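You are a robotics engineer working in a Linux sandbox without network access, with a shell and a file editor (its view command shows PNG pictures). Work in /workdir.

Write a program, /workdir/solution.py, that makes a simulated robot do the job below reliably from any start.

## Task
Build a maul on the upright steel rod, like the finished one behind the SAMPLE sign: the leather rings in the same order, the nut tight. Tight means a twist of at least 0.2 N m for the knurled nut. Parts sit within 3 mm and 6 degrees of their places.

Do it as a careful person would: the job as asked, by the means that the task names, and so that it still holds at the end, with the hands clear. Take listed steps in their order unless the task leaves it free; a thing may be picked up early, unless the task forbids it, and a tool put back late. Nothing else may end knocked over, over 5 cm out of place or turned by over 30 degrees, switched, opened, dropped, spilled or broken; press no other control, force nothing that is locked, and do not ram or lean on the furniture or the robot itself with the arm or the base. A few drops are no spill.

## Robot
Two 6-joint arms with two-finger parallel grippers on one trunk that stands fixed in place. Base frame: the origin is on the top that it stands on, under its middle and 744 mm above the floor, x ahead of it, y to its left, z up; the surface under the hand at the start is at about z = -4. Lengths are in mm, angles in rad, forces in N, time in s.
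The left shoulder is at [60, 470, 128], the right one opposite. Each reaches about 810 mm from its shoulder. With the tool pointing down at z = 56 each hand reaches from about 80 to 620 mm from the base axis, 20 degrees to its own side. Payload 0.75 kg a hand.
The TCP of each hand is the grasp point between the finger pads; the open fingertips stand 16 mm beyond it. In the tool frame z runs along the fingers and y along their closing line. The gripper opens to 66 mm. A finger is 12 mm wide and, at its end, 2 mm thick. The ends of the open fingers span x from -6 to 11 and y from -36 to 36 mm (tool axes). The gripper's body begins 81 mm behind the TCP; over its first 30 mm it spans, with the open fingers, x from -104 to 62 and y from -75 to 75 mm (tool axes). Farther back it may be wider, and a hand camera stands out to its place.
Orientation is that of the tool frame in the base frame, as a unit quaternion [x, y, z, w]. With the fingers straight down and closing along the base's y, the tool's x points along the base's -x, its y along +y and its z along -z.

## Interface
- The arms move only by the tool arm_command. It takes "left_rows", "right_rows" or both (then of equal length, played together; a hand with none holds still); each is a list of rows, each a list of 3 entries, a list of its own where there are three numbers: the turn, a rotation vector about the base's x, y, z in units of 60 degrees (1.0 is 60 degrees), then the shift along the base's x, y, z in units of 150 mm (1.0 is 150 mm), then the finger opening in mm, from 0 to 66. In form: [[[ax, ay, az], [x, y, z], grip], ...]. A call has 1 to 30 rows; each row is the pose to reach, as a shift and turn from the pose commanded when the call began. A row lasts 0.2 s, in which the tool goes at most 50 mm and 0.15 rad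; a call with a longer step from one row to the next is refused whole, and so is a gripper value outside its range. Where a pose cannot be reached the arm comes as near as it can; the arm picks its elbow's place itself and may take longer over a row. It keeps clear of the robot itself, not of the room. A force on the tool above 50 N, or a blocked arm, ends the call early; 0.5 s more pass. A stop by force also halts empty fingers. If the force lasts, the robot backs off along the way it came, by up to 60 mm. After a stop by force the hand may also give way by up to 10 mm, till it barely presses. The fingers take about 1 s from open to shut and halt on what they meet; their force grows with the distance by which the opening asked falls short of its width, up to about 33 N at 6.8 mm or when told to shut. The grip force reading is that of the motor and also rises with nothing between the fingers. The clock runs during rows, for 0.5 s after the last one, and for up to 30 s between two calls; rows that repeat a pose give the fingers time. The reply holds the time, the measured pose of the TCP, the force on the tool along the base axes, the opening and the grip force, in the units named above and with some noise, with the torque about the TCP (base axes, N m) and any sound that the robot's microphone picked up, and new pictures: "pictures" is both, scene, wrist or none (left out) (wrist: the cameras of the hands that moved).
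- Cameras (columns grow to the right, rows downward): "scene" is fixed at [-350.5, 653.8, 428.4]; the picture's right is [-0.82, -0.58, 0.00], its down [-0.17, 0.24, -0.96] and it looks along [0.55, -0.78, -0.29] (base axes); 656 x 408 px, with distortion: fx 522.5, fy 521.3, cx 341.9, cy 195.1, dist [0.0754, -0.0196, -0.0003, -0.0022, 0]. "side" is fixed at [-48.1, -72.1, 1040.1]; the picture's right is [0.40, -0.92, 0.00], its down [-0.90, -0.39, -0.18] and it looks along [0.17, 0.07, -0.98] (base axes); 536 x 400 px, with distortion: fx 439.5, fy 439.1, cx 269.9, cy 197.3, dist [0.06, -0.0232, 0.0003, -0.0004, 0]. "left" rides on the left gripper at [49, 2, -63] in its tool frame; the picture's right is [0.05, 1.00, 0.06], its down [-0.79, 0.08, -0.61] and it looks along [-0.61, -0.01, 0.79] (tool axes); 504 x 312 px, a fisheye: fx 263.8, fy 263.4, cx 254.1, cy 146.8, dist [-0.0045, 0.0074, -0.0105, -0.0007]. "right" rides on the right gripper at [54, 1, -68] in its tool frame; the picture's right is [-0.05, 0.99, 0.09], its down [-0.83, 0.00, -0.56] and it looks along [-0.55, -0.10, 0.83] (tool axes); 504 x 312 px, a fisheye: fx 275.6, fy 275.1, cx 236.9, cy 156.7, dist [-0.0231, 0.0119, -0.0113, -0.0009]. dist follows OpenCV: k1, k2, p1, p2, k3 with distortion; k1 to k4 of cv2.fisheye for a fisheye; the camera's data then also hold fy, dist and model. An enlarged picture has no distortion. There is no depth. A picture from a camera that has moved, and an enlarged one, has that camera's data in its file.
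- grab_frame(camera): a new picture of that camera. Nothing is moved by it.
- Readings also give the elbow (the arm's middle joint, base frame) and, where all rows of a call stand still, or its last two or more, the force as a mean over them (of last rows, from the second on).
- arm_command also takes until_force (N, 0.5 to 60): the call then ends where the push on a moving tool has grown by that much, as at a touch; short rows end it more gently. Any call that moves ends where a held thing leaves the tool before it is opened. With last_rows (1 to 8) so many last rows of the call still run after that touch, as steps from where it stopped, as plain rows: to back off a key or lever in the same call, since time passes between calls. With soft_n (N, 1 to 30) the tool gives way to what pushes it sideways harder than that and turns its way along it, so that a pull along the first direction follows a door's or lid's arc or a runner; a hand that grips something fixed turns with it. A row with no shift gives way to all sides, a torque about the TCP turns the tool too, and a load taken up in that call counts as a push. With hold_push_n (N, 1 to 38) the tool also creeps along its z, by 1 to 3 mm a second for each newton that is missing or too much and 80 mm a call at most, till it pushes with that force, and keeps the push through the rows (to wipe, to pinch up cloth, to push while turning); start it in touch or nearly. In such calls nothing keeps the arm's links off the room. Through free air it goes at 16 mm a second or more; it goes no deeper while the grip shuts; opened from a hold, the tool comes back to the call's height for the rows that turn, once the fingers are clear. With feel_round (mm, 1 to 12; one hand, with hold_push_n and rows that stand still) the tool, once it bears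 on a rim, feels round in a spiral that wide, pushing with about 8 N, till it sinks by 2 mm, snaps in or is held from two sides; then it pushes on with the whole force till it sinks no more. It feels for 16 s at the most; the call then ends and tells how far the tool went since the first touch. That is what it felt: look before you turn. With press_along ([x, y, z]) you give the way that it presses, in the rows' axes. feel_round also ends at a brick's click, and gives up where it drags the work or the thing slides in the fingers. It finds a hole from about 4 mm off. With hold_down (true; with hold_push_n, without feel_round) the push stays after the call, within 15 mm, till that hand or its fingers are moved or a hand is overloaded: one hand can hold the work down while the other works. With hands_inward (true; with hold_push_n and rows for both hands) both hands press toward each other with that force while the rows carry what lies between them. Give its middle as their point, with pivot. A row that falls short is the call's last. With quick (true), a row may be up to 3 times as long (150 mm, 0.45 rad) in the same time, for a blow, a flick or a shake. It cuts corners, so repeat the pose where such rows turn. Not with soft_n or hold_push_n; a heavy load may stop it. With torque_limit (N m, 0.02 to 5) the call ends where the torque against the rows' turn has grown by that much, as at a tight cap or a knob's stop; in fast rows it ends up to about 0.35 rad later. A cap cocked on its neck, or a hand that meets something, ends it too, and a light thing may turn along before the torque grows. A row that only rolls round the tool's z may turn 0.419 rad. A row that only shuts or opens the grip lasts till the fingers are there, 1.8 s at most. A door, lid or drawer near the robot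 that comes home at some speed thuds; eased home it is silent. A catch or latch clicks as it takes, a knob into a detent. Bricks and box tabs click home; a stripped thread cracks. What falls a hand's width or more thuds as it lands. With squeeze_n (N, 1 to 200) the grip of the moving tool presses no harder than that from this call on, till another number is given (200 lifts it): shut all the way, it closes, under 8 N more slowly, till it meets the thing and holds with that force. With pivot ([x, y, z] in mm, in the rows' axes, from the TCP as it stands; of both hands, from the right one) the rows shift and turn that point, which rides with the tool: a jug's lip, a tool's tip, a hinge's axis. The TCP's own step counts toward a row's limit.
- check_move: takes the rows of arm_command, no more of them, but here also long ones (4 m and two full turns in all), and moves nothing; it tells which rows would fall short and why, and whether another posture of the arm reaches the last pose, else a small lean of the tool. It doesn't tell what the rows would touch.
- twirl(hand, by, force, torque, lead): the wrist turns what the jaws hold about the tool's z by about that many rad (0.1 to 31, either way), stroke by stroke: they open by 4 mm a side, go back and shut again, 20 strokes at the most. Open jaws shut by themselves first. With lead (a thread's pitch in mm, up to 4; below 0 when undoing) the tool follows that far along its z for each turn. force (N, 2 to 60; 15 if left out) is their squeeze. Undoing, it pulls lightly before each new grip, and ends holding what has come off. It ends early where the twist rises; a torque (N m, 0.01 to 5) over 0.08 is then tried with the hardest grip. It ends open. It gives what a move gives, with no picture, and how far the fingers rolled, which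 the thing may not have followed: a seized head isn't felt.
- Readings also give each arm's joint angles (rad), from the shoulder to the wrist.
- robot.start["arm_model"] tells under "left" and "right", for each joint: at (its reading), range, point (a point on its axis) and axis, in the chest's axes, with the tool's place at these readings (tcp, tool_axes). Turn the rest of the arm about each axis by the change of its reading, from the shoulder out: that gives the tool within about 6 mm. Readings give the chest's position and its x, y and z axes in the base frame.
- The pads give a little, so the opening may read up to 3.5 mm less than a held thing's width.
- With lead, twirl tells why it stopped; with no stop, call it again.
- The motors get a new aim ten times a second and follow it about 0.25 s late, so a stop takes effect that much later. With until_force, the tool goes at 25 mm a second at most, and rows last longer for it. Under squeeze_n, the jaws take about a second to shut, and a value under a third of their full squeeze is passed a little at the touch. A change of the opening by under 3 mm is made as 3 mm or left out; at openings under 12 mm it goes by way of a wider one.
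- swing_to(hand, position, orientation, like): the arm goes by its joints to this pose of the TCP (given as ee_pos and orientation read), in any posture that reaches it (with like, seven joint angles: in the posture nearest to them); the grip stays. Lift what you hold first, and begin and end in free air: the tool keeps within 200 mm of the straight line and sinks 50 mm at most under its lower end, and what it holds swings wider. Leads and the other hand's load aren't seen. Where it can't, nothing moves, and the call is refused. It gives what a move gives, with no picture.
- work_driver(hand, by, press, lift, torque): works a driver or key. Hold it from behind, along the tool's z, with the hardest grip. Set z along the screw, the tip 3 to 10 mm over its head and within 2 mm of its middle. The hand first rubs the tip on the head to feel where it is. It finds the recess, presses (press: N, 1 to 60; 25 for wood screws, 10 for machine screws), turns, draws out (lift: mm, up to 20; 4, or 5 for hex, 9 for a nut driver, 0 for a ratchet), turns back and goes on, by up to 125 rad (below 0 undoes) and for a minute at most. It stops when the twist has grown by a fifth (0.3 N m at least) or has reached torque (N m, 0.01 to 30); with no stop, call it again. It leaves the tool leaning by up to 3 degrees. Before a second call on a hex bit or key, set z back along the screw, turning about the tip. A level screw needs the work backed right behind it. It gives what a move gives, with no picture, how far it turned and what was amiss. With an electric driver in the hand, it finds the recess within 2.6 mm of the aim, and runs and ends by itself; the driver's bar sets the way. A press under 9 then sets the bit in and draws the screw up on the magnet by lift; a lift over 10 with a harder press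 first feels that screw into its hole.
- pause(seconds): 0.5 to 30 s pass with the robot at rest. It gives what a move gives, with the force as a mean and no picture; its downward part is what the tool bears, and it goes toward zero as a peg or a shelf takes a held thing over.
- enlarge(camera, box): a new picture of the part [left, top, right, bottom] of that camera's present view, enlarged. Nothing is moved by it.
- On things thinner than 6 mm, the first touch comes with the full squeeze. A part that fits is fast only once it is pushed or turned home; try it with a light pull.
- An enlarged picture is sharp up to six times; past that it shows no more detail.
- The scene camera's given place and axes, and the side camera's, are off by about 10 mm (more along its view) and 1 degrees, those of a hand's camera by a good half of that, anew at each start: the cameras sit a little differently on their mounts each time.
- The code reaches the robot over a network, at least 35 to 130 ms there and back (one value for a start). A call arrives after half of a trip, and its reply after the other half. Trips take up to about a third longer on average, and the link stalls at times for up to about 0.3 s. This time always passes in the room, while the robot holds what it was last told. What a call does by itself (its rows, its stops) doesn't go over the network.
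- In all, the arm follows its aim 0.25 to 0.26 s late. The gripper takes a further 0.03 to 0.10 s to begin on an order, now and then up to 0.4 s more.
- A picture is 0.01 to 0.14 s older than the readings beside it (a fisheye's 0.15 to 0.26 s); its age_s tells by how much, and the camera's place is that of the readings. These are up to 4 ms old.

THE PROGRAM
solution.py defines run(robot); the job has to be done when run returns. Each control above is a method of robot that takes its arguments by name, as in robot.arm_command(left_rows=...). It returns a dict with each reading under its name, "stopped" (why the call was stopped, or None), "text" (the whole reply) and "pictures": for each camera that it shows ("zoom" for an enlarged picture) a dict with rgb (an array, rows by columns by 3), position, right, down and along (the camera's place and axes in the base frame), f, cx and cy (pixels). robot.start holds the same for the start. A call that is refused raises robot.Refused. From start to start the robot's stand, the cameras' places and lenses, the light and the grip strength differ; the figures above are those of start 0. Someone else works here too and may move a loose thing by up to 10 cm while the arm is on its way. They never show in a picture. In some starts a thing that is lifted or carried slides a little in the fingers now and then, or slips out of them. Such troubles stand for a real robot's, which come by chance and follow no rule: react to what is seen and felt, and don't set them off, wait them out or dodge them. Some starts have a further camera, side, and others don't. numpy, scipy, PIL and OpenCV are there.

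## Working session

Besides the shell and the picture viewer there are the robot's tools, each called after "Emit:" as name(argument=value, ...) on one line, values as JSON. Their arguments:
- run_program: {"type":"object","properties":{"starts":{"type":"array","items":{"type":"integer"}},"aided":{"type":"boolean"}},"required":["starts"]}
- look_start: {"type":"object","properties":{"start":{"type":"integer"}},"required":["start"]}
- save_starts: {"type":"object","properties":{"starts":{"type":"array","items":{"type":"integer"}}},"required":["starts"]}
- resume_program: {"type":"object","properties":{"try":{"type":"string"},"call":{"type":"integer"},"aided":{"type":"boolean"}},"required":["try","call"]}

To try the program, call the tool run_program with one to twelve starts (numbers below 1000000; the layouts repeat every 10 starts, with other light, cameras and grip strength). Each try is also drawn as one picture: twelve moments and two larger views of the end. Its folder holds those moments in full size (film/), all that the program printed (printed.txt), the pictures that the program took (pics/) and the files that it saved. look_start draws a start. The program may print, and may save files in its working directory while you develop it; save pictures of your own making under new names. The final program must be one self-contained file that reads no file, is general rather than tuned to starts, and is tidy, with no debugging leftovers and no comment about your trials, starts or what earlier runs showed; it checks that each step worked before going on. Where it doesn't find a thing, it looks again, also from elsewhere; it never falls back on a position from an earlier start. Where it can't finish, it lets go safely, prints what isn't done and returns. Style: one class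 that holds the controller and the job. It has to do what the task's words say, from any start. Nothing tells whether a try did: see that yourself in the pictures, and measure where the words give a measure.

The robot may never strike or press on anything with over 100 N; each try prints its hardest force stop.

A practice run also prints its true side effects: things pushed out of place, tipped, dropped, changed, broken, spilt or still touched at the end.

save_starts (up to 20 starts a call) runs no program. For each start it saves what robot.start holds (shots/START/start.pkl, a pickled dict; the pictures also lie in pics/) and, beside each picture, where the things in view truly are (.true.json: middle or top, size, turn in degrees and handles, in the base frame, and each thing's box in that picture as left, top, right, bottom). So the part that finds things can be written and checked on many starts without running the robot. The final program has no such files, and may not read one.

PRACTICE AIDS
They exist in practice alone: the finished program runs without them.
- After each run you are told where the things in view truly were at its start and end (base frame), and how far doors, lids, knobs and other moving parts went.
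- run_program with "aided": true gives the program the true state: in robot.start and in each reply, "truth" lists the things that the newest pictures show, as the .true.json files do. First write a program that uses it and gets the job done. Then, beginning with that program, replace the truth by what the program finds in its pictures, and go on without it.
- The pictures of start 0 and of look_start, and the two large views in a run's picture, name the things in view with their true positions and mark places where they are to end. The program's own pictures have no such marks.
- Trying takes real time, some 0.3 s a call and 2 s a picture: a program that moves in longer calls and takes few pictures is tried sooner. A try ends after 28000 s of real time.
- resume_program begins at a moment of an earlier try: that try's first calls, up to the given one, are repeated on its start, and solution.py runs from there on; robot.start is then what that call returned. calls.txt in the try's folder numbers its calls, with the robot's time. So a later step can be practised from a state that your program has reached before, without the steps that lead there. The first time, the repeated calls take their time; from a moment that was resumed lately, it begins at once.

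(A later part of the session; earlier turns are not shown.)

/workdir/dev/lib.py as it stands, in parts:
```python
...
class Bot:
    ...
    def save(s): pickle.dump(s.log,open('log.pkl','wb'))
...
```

View /workdir/dev/final_montage_033.png

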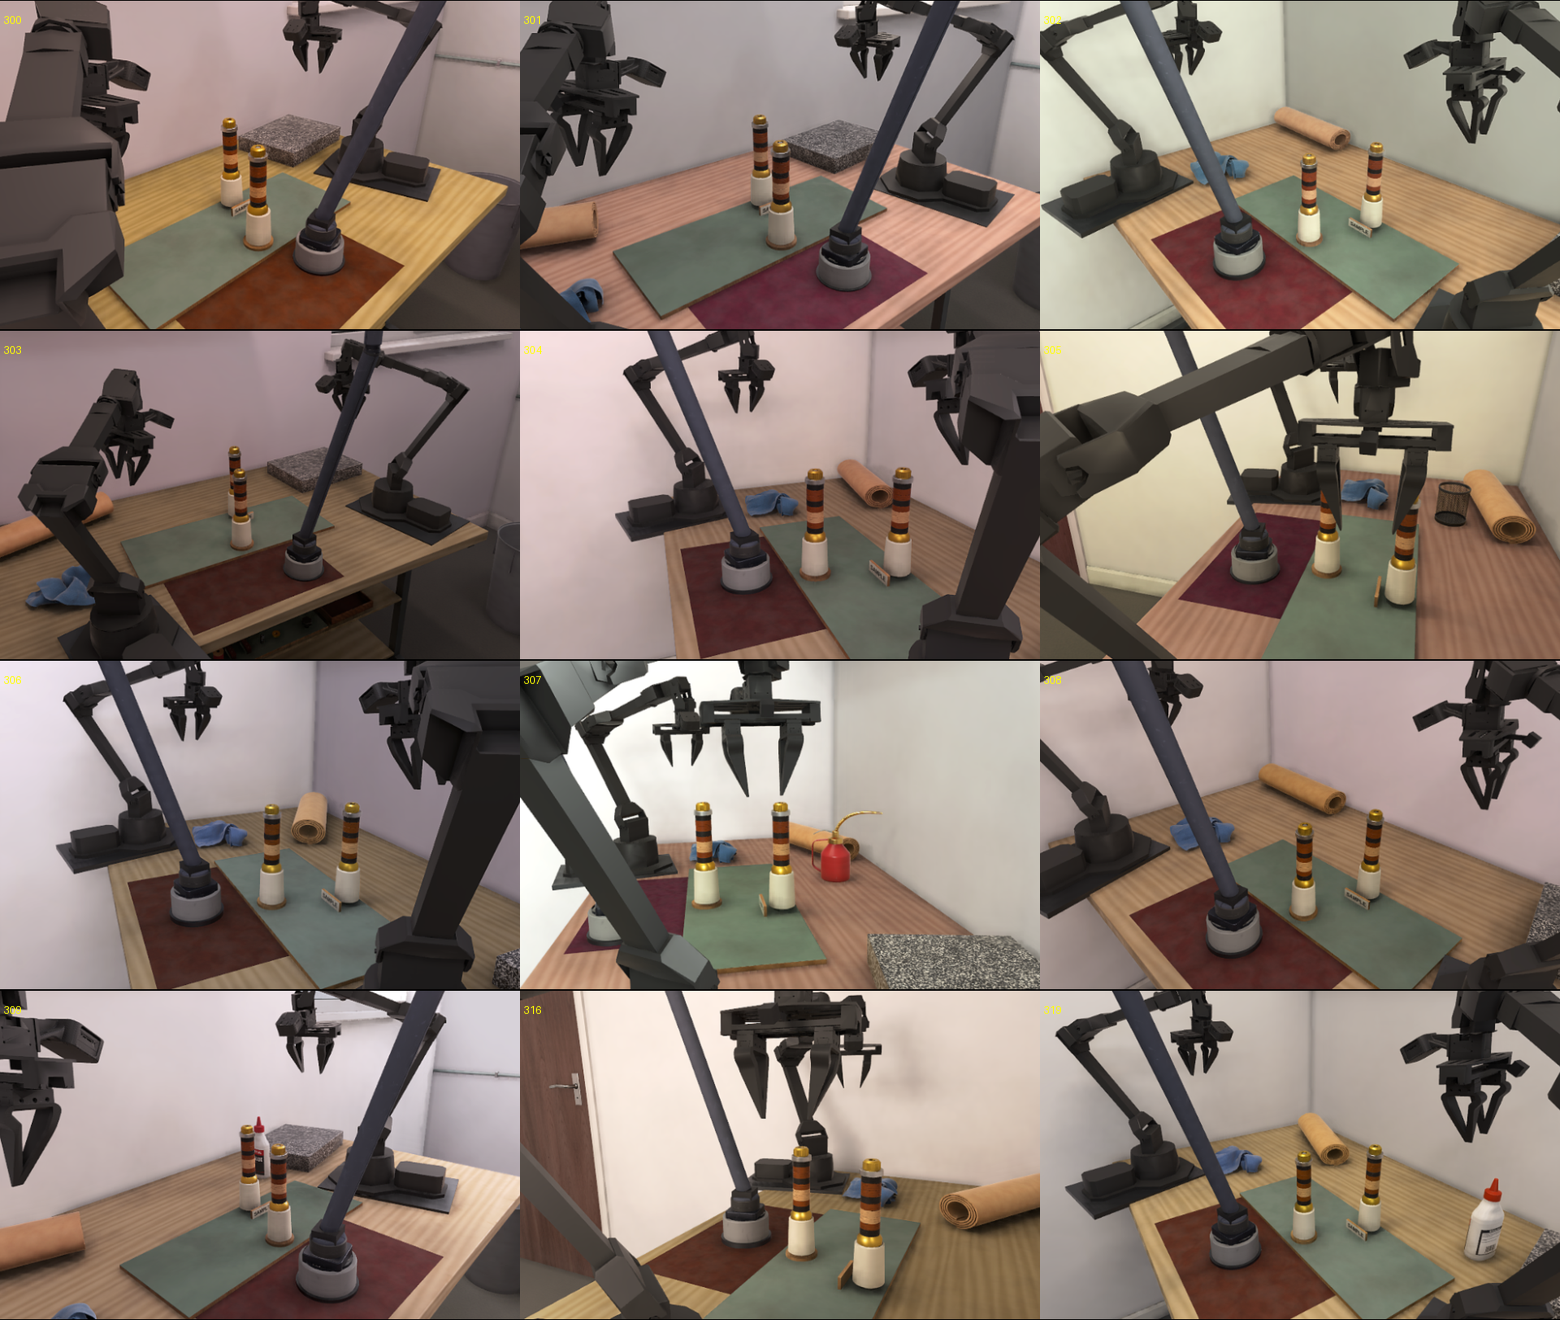

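```bash
cd /workdir && sed -n 1075,1102p solution.py; awk '$2>125 && $2<240' runs/033_start301/calls.txt | tr '\n' ';'; echo; ls runs/033_start301/pics | grep png | tr '\n' ' ' | cut -c1-2000
```

```text
    def set_down(self, arm, place):
        """Lower the held part to a pose on the board."""
        goal = place @ np.linalg.inv(arm.hold.part)
        self.travel(arm, shifted(goal, 20 * UP))
        self.move(arm, shifted(goal, UP), step=5, pressing=True)

    def turn_up(self, kind, fallen):
        """Give a fallen part a quarter turn toward upright. Tells where it was put."""
        hold = self.plan_turn(kind, fallen)
        self.pick(hold)
        self.set_down(hold.arm, hold.target)
        self.let_go(hold.arm)
        return hold.target[:2, 3]

    def measure_hold(self, arm):
        """See how the part sits in the fingers now."""
        hold, tool = arm.hold, self.true_tool(arm)
        expected = tool @ hold.part
        for slack, lean in ((6, 0.05), (12, 0.3), (6, 0.1)) if self.holds(arm) else ():
            if found := self.sight(arm, hold.kind, expected[:3, 3], slack, lean=lean, axes=expected[:3, :3]):
                turned, expected = np.linalg.norm(found.axis - expected[:3, 2]), found.place
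                if turned < 0.06:
                    hold.part = np.linalg.inv(tool) @ found.place
                    return
        raise RuntimeError(f"the {hold.kind} has slipped")

    def foot(self, arm):
240 125.2 s enlarge;241 125.3 s enlarge;242 125.5 s enlarge;243 125.7 s enlarge;244 129.5 s arm_command;245 129.6 s enlarge;246 133.3 s arm_command;247 133.4 s enlarge;248 138.1 s arm_command;249 138.2 s enlarge;250 140.8 s arm_command;251 140.9 s enlarge;252 145.2 s arm_command;253 145.3 s enlarge;254 148.4 s arm_command;255 148.5 s enlarge;256 158.2 s arm_command;257 161.5 s arm_command;258 161.6 s enlarge;259 161.7 s enlarge;260 164.0 s arm_command;261 164.1 s enlarge;262 164.2 s enlarge;263 167.5 s arm_command;264 167.6 s enlarge;265 167.7 s enlarge;266 168.5 s check_move;267 168.7 s check_move;268 172.3 s arm_command;269 175.7 s arm_command;270 175.8 s enlarge;271 177.7 s arm_command;272 177.8 s enlarge;273 181.6 s arm_command;274 181.6 s grab_frame;275 182.3 s enlarge;276 182.5 s enlarge;277 182.7 s enlarge;278 182.8 s enlarge;279 183.0 s enlarge;280 183.2 s enlarge;281 183.3 s enlarge;282 183.5 s enlarge;283 183.7 s enlarge;284 183.8 s enlarge;285 184.0 s enlarge;286 184.1 s enlarge;287 184.3 s enlarge;288 184.5 s enlarge;289 184.6 s enlarge;290 184.8 s enlarge;291 185.0 s enlarge;292 185.8 s check_move;293 186.0 s check_move;294 189.8 s arm_command;295 189.9 s enlarge;296 191.7 s arm_command;297 191.7 s enlarge;298 193.2 s arm_command;299 194.4 s arm_command;300 194.5 s enlarge;301 196.0 s arm_command;302 197.6 s arm_command;303 197.7 s enlarge;304 197.8 s enlarge;305 198.0 s enlarge;306 202.1 s arm_command;307 203.9 s arm_command;308 204.9 s arm_command;309 206.5 s arm_command;310 210.8 s arm_command;311 210.9 s grab_frame;312 211.6 s enlarge;313 211.7 s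 enlarge;314 211.9 s enlarge;315 212.1 s enlarge;316 212.2 s enlarge;317 212.4 s enlarge;318 212.6 s enlarge;319 212.8 s enlarge;320 212.9 s enlarge;321 213.1 s enlarge;322 213.3 s enlarge;323 213.5 s enlarge;324 213.6 s enlarge;325 214.0 s enlarge;326 214.2 s enlarge;327 214.3 s enlarge;328 215.0 s check_move;329 215.2 s check_move;330 219.1 s arm_command;331 219.2 s enlarge;332 220.9 s arm_command;333 221.0 s enlarge;334 222.4 s arm_command;335 222.5 s enlarge;336 224.0 s arm_command;337 225.7 s arm_command;338 225.8 s enlarge;339 230.1 s arm_command;340 230.2 s enlarge;341 231.8 s arm_command;342 233.2 s arm_command;343 234.4 s arm_command;344 235.6 s arm_command;345 238.4 s arm_command;
000_left.png 000_right.png 000_scene.png 000_side.png 004_left.png 006_left.png 007_zoom.png 008_zoom.png 009_zoom.png 010_zoom.png 011_zoom.png 012_zoom.png 013_zoom.png 014_zoom.png 015_zoom.png 016_zoom.png 018_zoom.png 019_zoom.png 020_zoom.png 021_zoom.png 022_zoom.png 023_zoom.png 024_zoom.png 025_zoom.png 028_left.png 029_zoom.png 030_zoom.png 031_zoom.png 032_zoom.png 033_zoom.png 034_zoom.png 035_zoom.png 036_zoom.png 037_zoom.png 038_zoom.png 039_zoom.png 040_zoom.png 041_zoom.png 042_zoom.png 043_zoom.png 044_zoom.png 045_zoom.png 046_zoom.png 049_left.png 050_zoom.png 051_zoom.png 052_zoom.png 053_zoom.png 054_zoom.png 055_zoom.png 056_zoom.png 057_zoom.png 058_zoom.png 059_zoom.png 060_zoom.png 061_zoom.png 062_zoom.png 063_zoom.png 064_zoom.png 065_zoom.png 068_left.png 069_zoom.png 070_zoom.png 071_zoom.png 072_zoom.png 073_zoom.png 074_zoom.png 075_zoom.png 076_zoom.png 077_zoom.png 078_zoom.png 079_zoom.png 080_zoom.png 081_zoom.png 082_zoom.png 083_zoom.png 084_zoom.png 085_zoom.png 086_zoom.png 089_left.png 090_zoom.png 091_zoom.png 092_zoom.png 093_zoom.png 094_zoom.png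 095_zoom.png 096_zoom.png 097_zoom.png 098_zoom.png 099_zoom.png 100_zoom.png 101_zoom.png 102_zoom.png 103_zoom.png 104_zoom.png 105_zoom.png 108_left.png 109_zoom.png 110_zoom.png 111_zoom.png 112_zoom.png 113_zoom.png 114_zoom.png 115_zoom.png 116_zoom.png 117_zoom.png 118_zoom.png 119_zoom.png 120_zoom.png 121_zoom.png 122_zoom.png 123_zoom.png 124_zoom.png 125_zoom.png 128_zoom.png 130_zoom.png 133_zoom.png 135_zoom.png 138_zoom.png 140_zoom.png 141_right.png 145_right.png 146_zoom.png 147_zoom.png 148_zoom.png 149_zoom.png 150_zoom.png 151_zoom.png 152_zoom.png 153_zoom.png 154_zoom.png 155_zoom.png 157_zoom.png 158_zoom.png 159_zoom.png 160_zoom.png 161_zoom.png 162_zoom.png 163_zoom.png 164_zoom.png 167_right.png 168_zoom.png 169_zoom.png 170_zoom.png 171_zoom.png 172_zoom.png 173_zoom.png 174_zoom.png 175_zoom.png 176_zoom.png 177_zoom.png 178_zoom.png 179_zoom.png 180_zo
```

```bash
cd /workdir && python3 - <<'E'
from PIL import Image, ImageDraw
import glob,os
fs=[f for f in sorted(glob.glob('runs/033_start301/pics/*.png')) if 295<=int(os.path.basename(f).split('_')[0])<=312]
W,H=380,330
m=Image.new('RGB',(W*4,H*((len(fs)+3)//4)))
for i,f in enumerate(fs):
    im=Image.open(f).convert('RGB'); im.thumbnail((W,H))
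    ImageDraw.Draw(im).text((4,4),os.path.basename(f),fill=(255,255,0))
    m.paste(im,((i%4)*W,(i//4)*H))
m.save('dev/slip_301.png'); print(fs)
E
grep -n -A32 "Setback" solution.py | head -80; grep -n -A22 "def put_back\|def release\|def let_go_safely\|def give_up" solution.py | head -70
```

```text
['runs/033_start301/pics/295_zoom.png', 'runs/033_start301/pics/297_right.png', 'runs/033_start301/pics/298_zoom.png', 'runs/033_start301/pics/299_zoom.png', 'runs/033_start301/pics/300_zoom.png', 'runs/033_start301/pics/301_zoom.png', 'runs/033_start301/pics/302_zoom.png', 'runs/033_start301/pics/303_zoom.png', 'runs/033_start301/pics/304_zoom.png', 'runs/033_start301/pics/305_zoom.png', 'runs/033_start301/pics/306_zoom.png', 'runs/033_start301/pics/307_zoom.png', 'runs/033_start301/pics/308_zoom.png', 'runs/033_start301/pics/309_zoom.png', 'runs/033_start301/pics/310_zoom.png', 'runs/033_start301/pics/311_zoom.png', 'runs/033_start301/pics/312_zoom.png']
1230:                print(f"Setback: {setback}.")
1231-            self.let_go(arm)
1232-
1233-    def clear_away(self):
1234-        for arm in self.arms[::-1]:
1235-            self.take_turn(arm)
1236-
1237-    def persist(self, step):
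1238-        """Do a step, again after a setback; tells whether it worked in the end."""
1239-        for self.attempt in range(TRIES):
1240-            try:
1241-                step()
1242-                return True
1243-            except self.setbacks as setback:
1244:                print(f"Setback: {setback}.")
1245-                self.free_hands()
1246-        return False
1247-
1248-    def build(self):
1249-        looking = [partial(step, arm) for arm in self.arms for step in (self.fit_mount, self.survey, self.find_tip)]
1250-        steps = [self.clear_away, *looking, self.read_sample, *[self.add_part] * len(MAUL), self.tighten]
1251-        done = all(self.persist(step) for step in steps)
1252-        self.persist(self.clear_away)
1253-        if done:
1254-            print("The maul is built and its nut is tight.")
1255-        else:
1256-            print(f"Not done: {', '.join([*MAUL[self.built:], 'tightening the nut'])}.")
1257-
1258-
1259-def run(robot):
1260-    MaulBuilder(robot).build()
```

View /workdir/dev/slip_301.png

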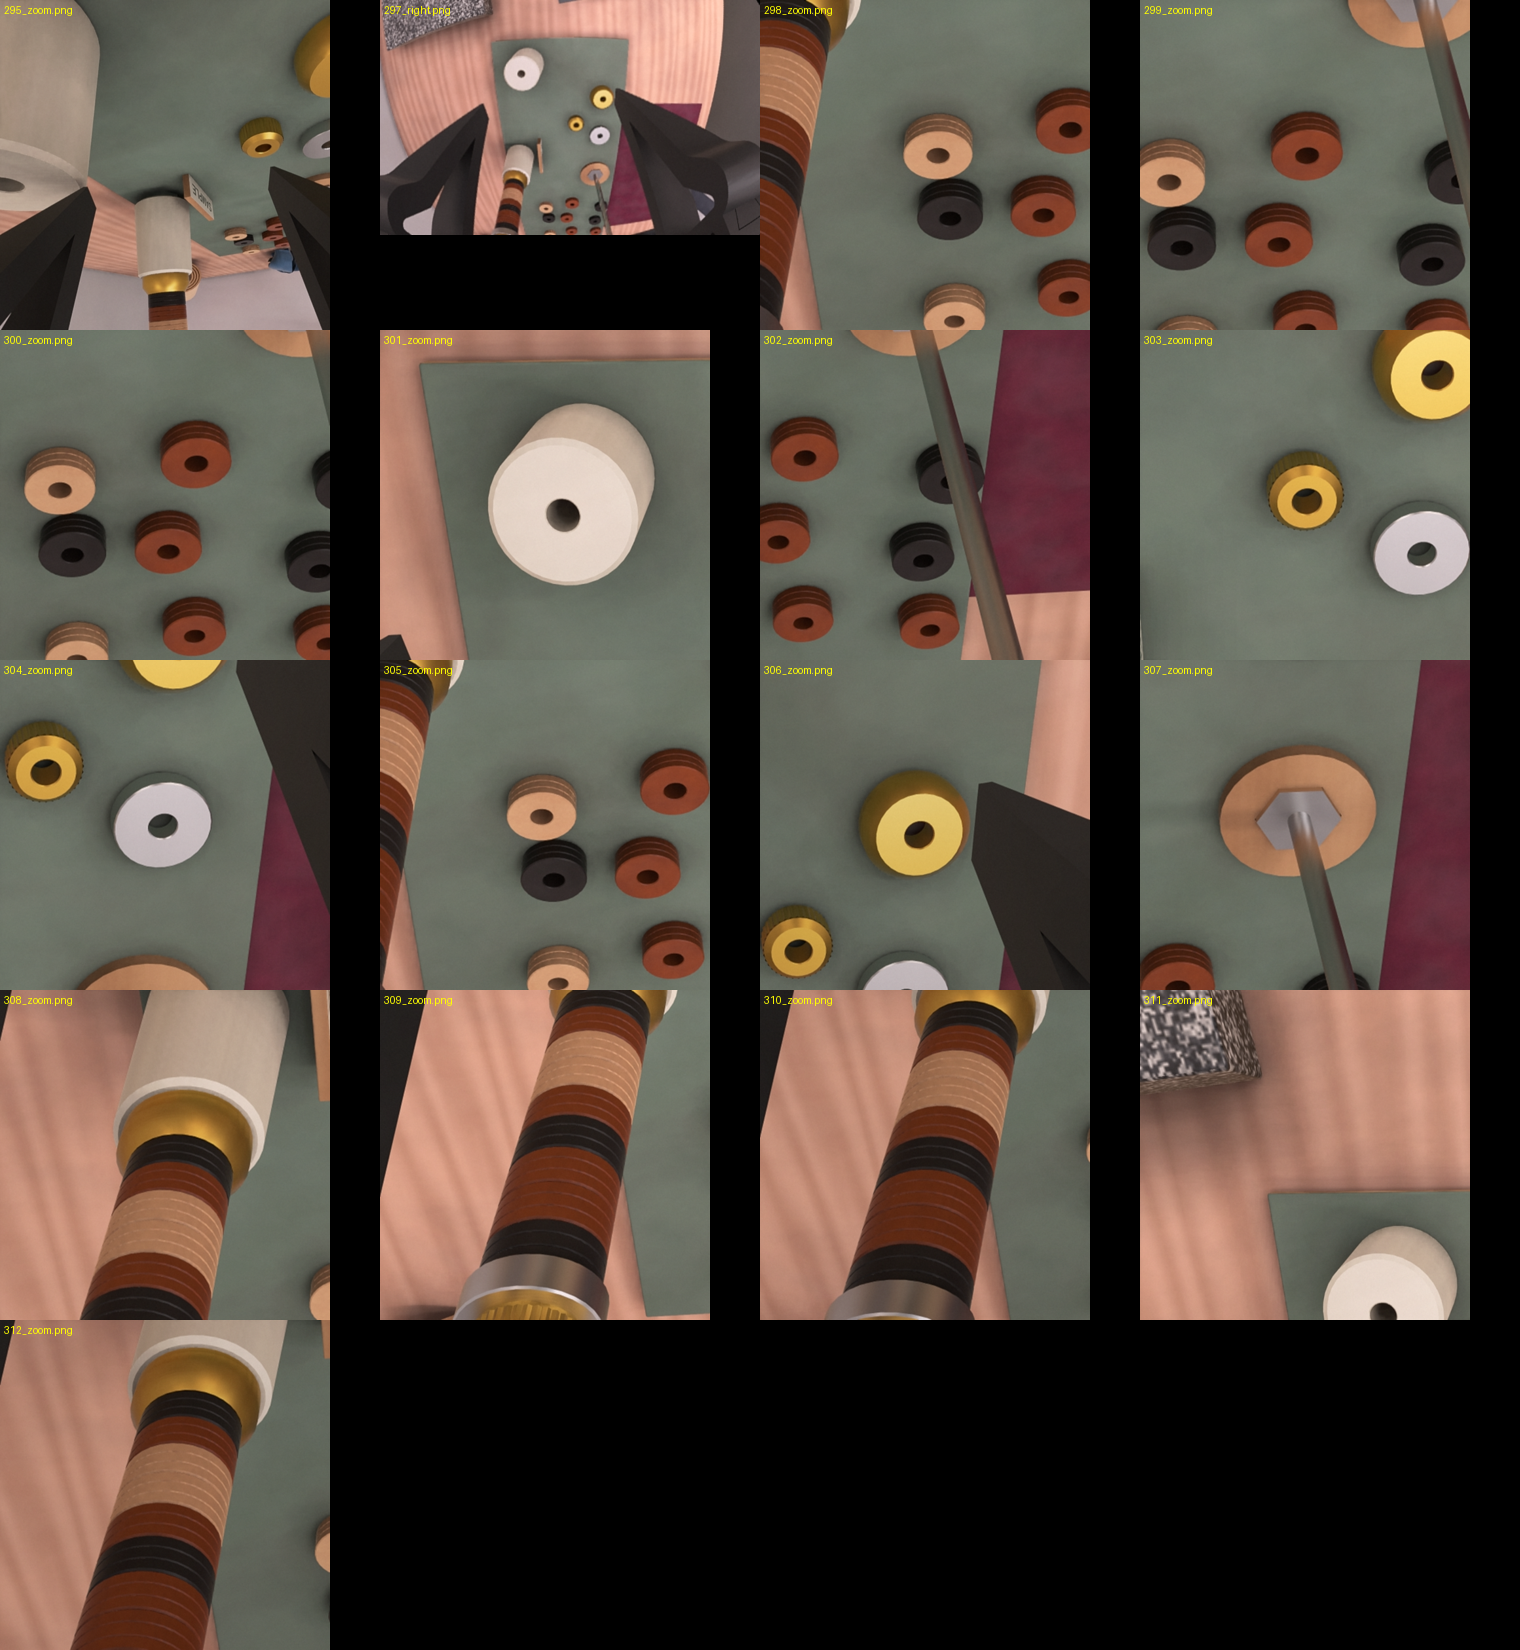

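```bash
cd /workdir && python3 - <<'E'
from PIL import Image, ImageDraw
import glob,os
fs=[f for f in sorted(glob.glob('runs/033_start301/pics/*.png')) if 315<=int(os.path.basename(f).split('_')[0])<=333]
W,H=380,330
m=Image.new('RGB',(W*4,H*((len(fs)+3)//4)))
for i,f in enumerate(fs):
    im=Image.open(f).convert('RGB'); im.thumbnail((W,H))
    ImageDraw.Draw(im).text((4,4),os.path.basename(f),fill=(255,255,0))
    m.paste(im,((i%4)*W,(i//4)*H))
m.save('dev/slip_301b.png'); print([os.path.basename(f) for f in fs])
E
sed -n 1218,1232p solution.py; cmp solution.py runs/033_start301/solution.py && echo "tested file == final file"
```

```text
['319_zoom.png', '321_zoom.png', '324_zoom.png', '327_zoom.png', '328_zoom.png', '329_zoom.png']
            self.let_go(arm)
            if withstood > 1 and gap < 3:
                return
        raise RuntimeError("the nut does not come tight on the pommel")

    def free_hands(self):
        """Put a held part back where it was taken, and open the fingers."""
        for arm in (arm for arm in self.arms if arm.hold):
            try:
                if self.holds(arm) and not self.on_rod(arm):
                    self.set_down(arm, arm.hold.source)
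            except self.setbacks as setback:
                print(f"Setback: {setback}.")
            self.let_go(arm)

tested file == final file
```

View /workdir/dev/slip_301b.png

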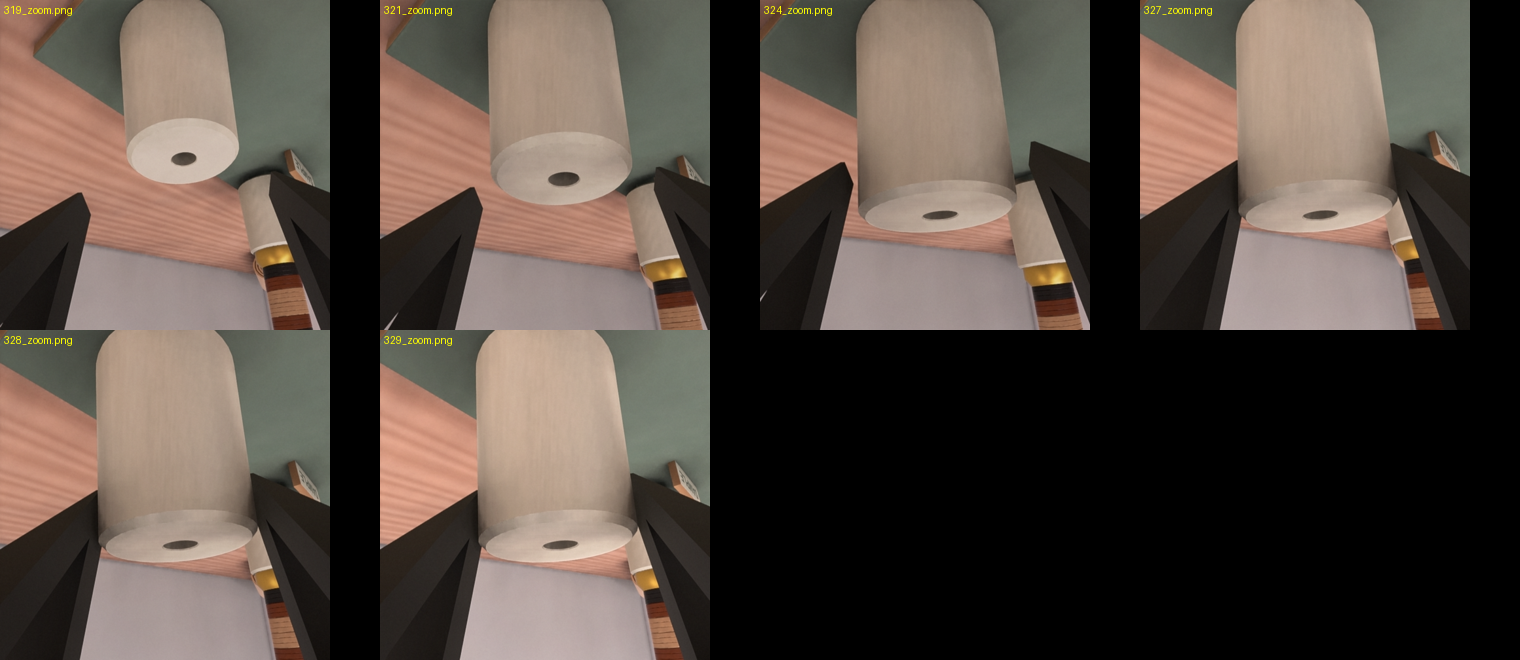

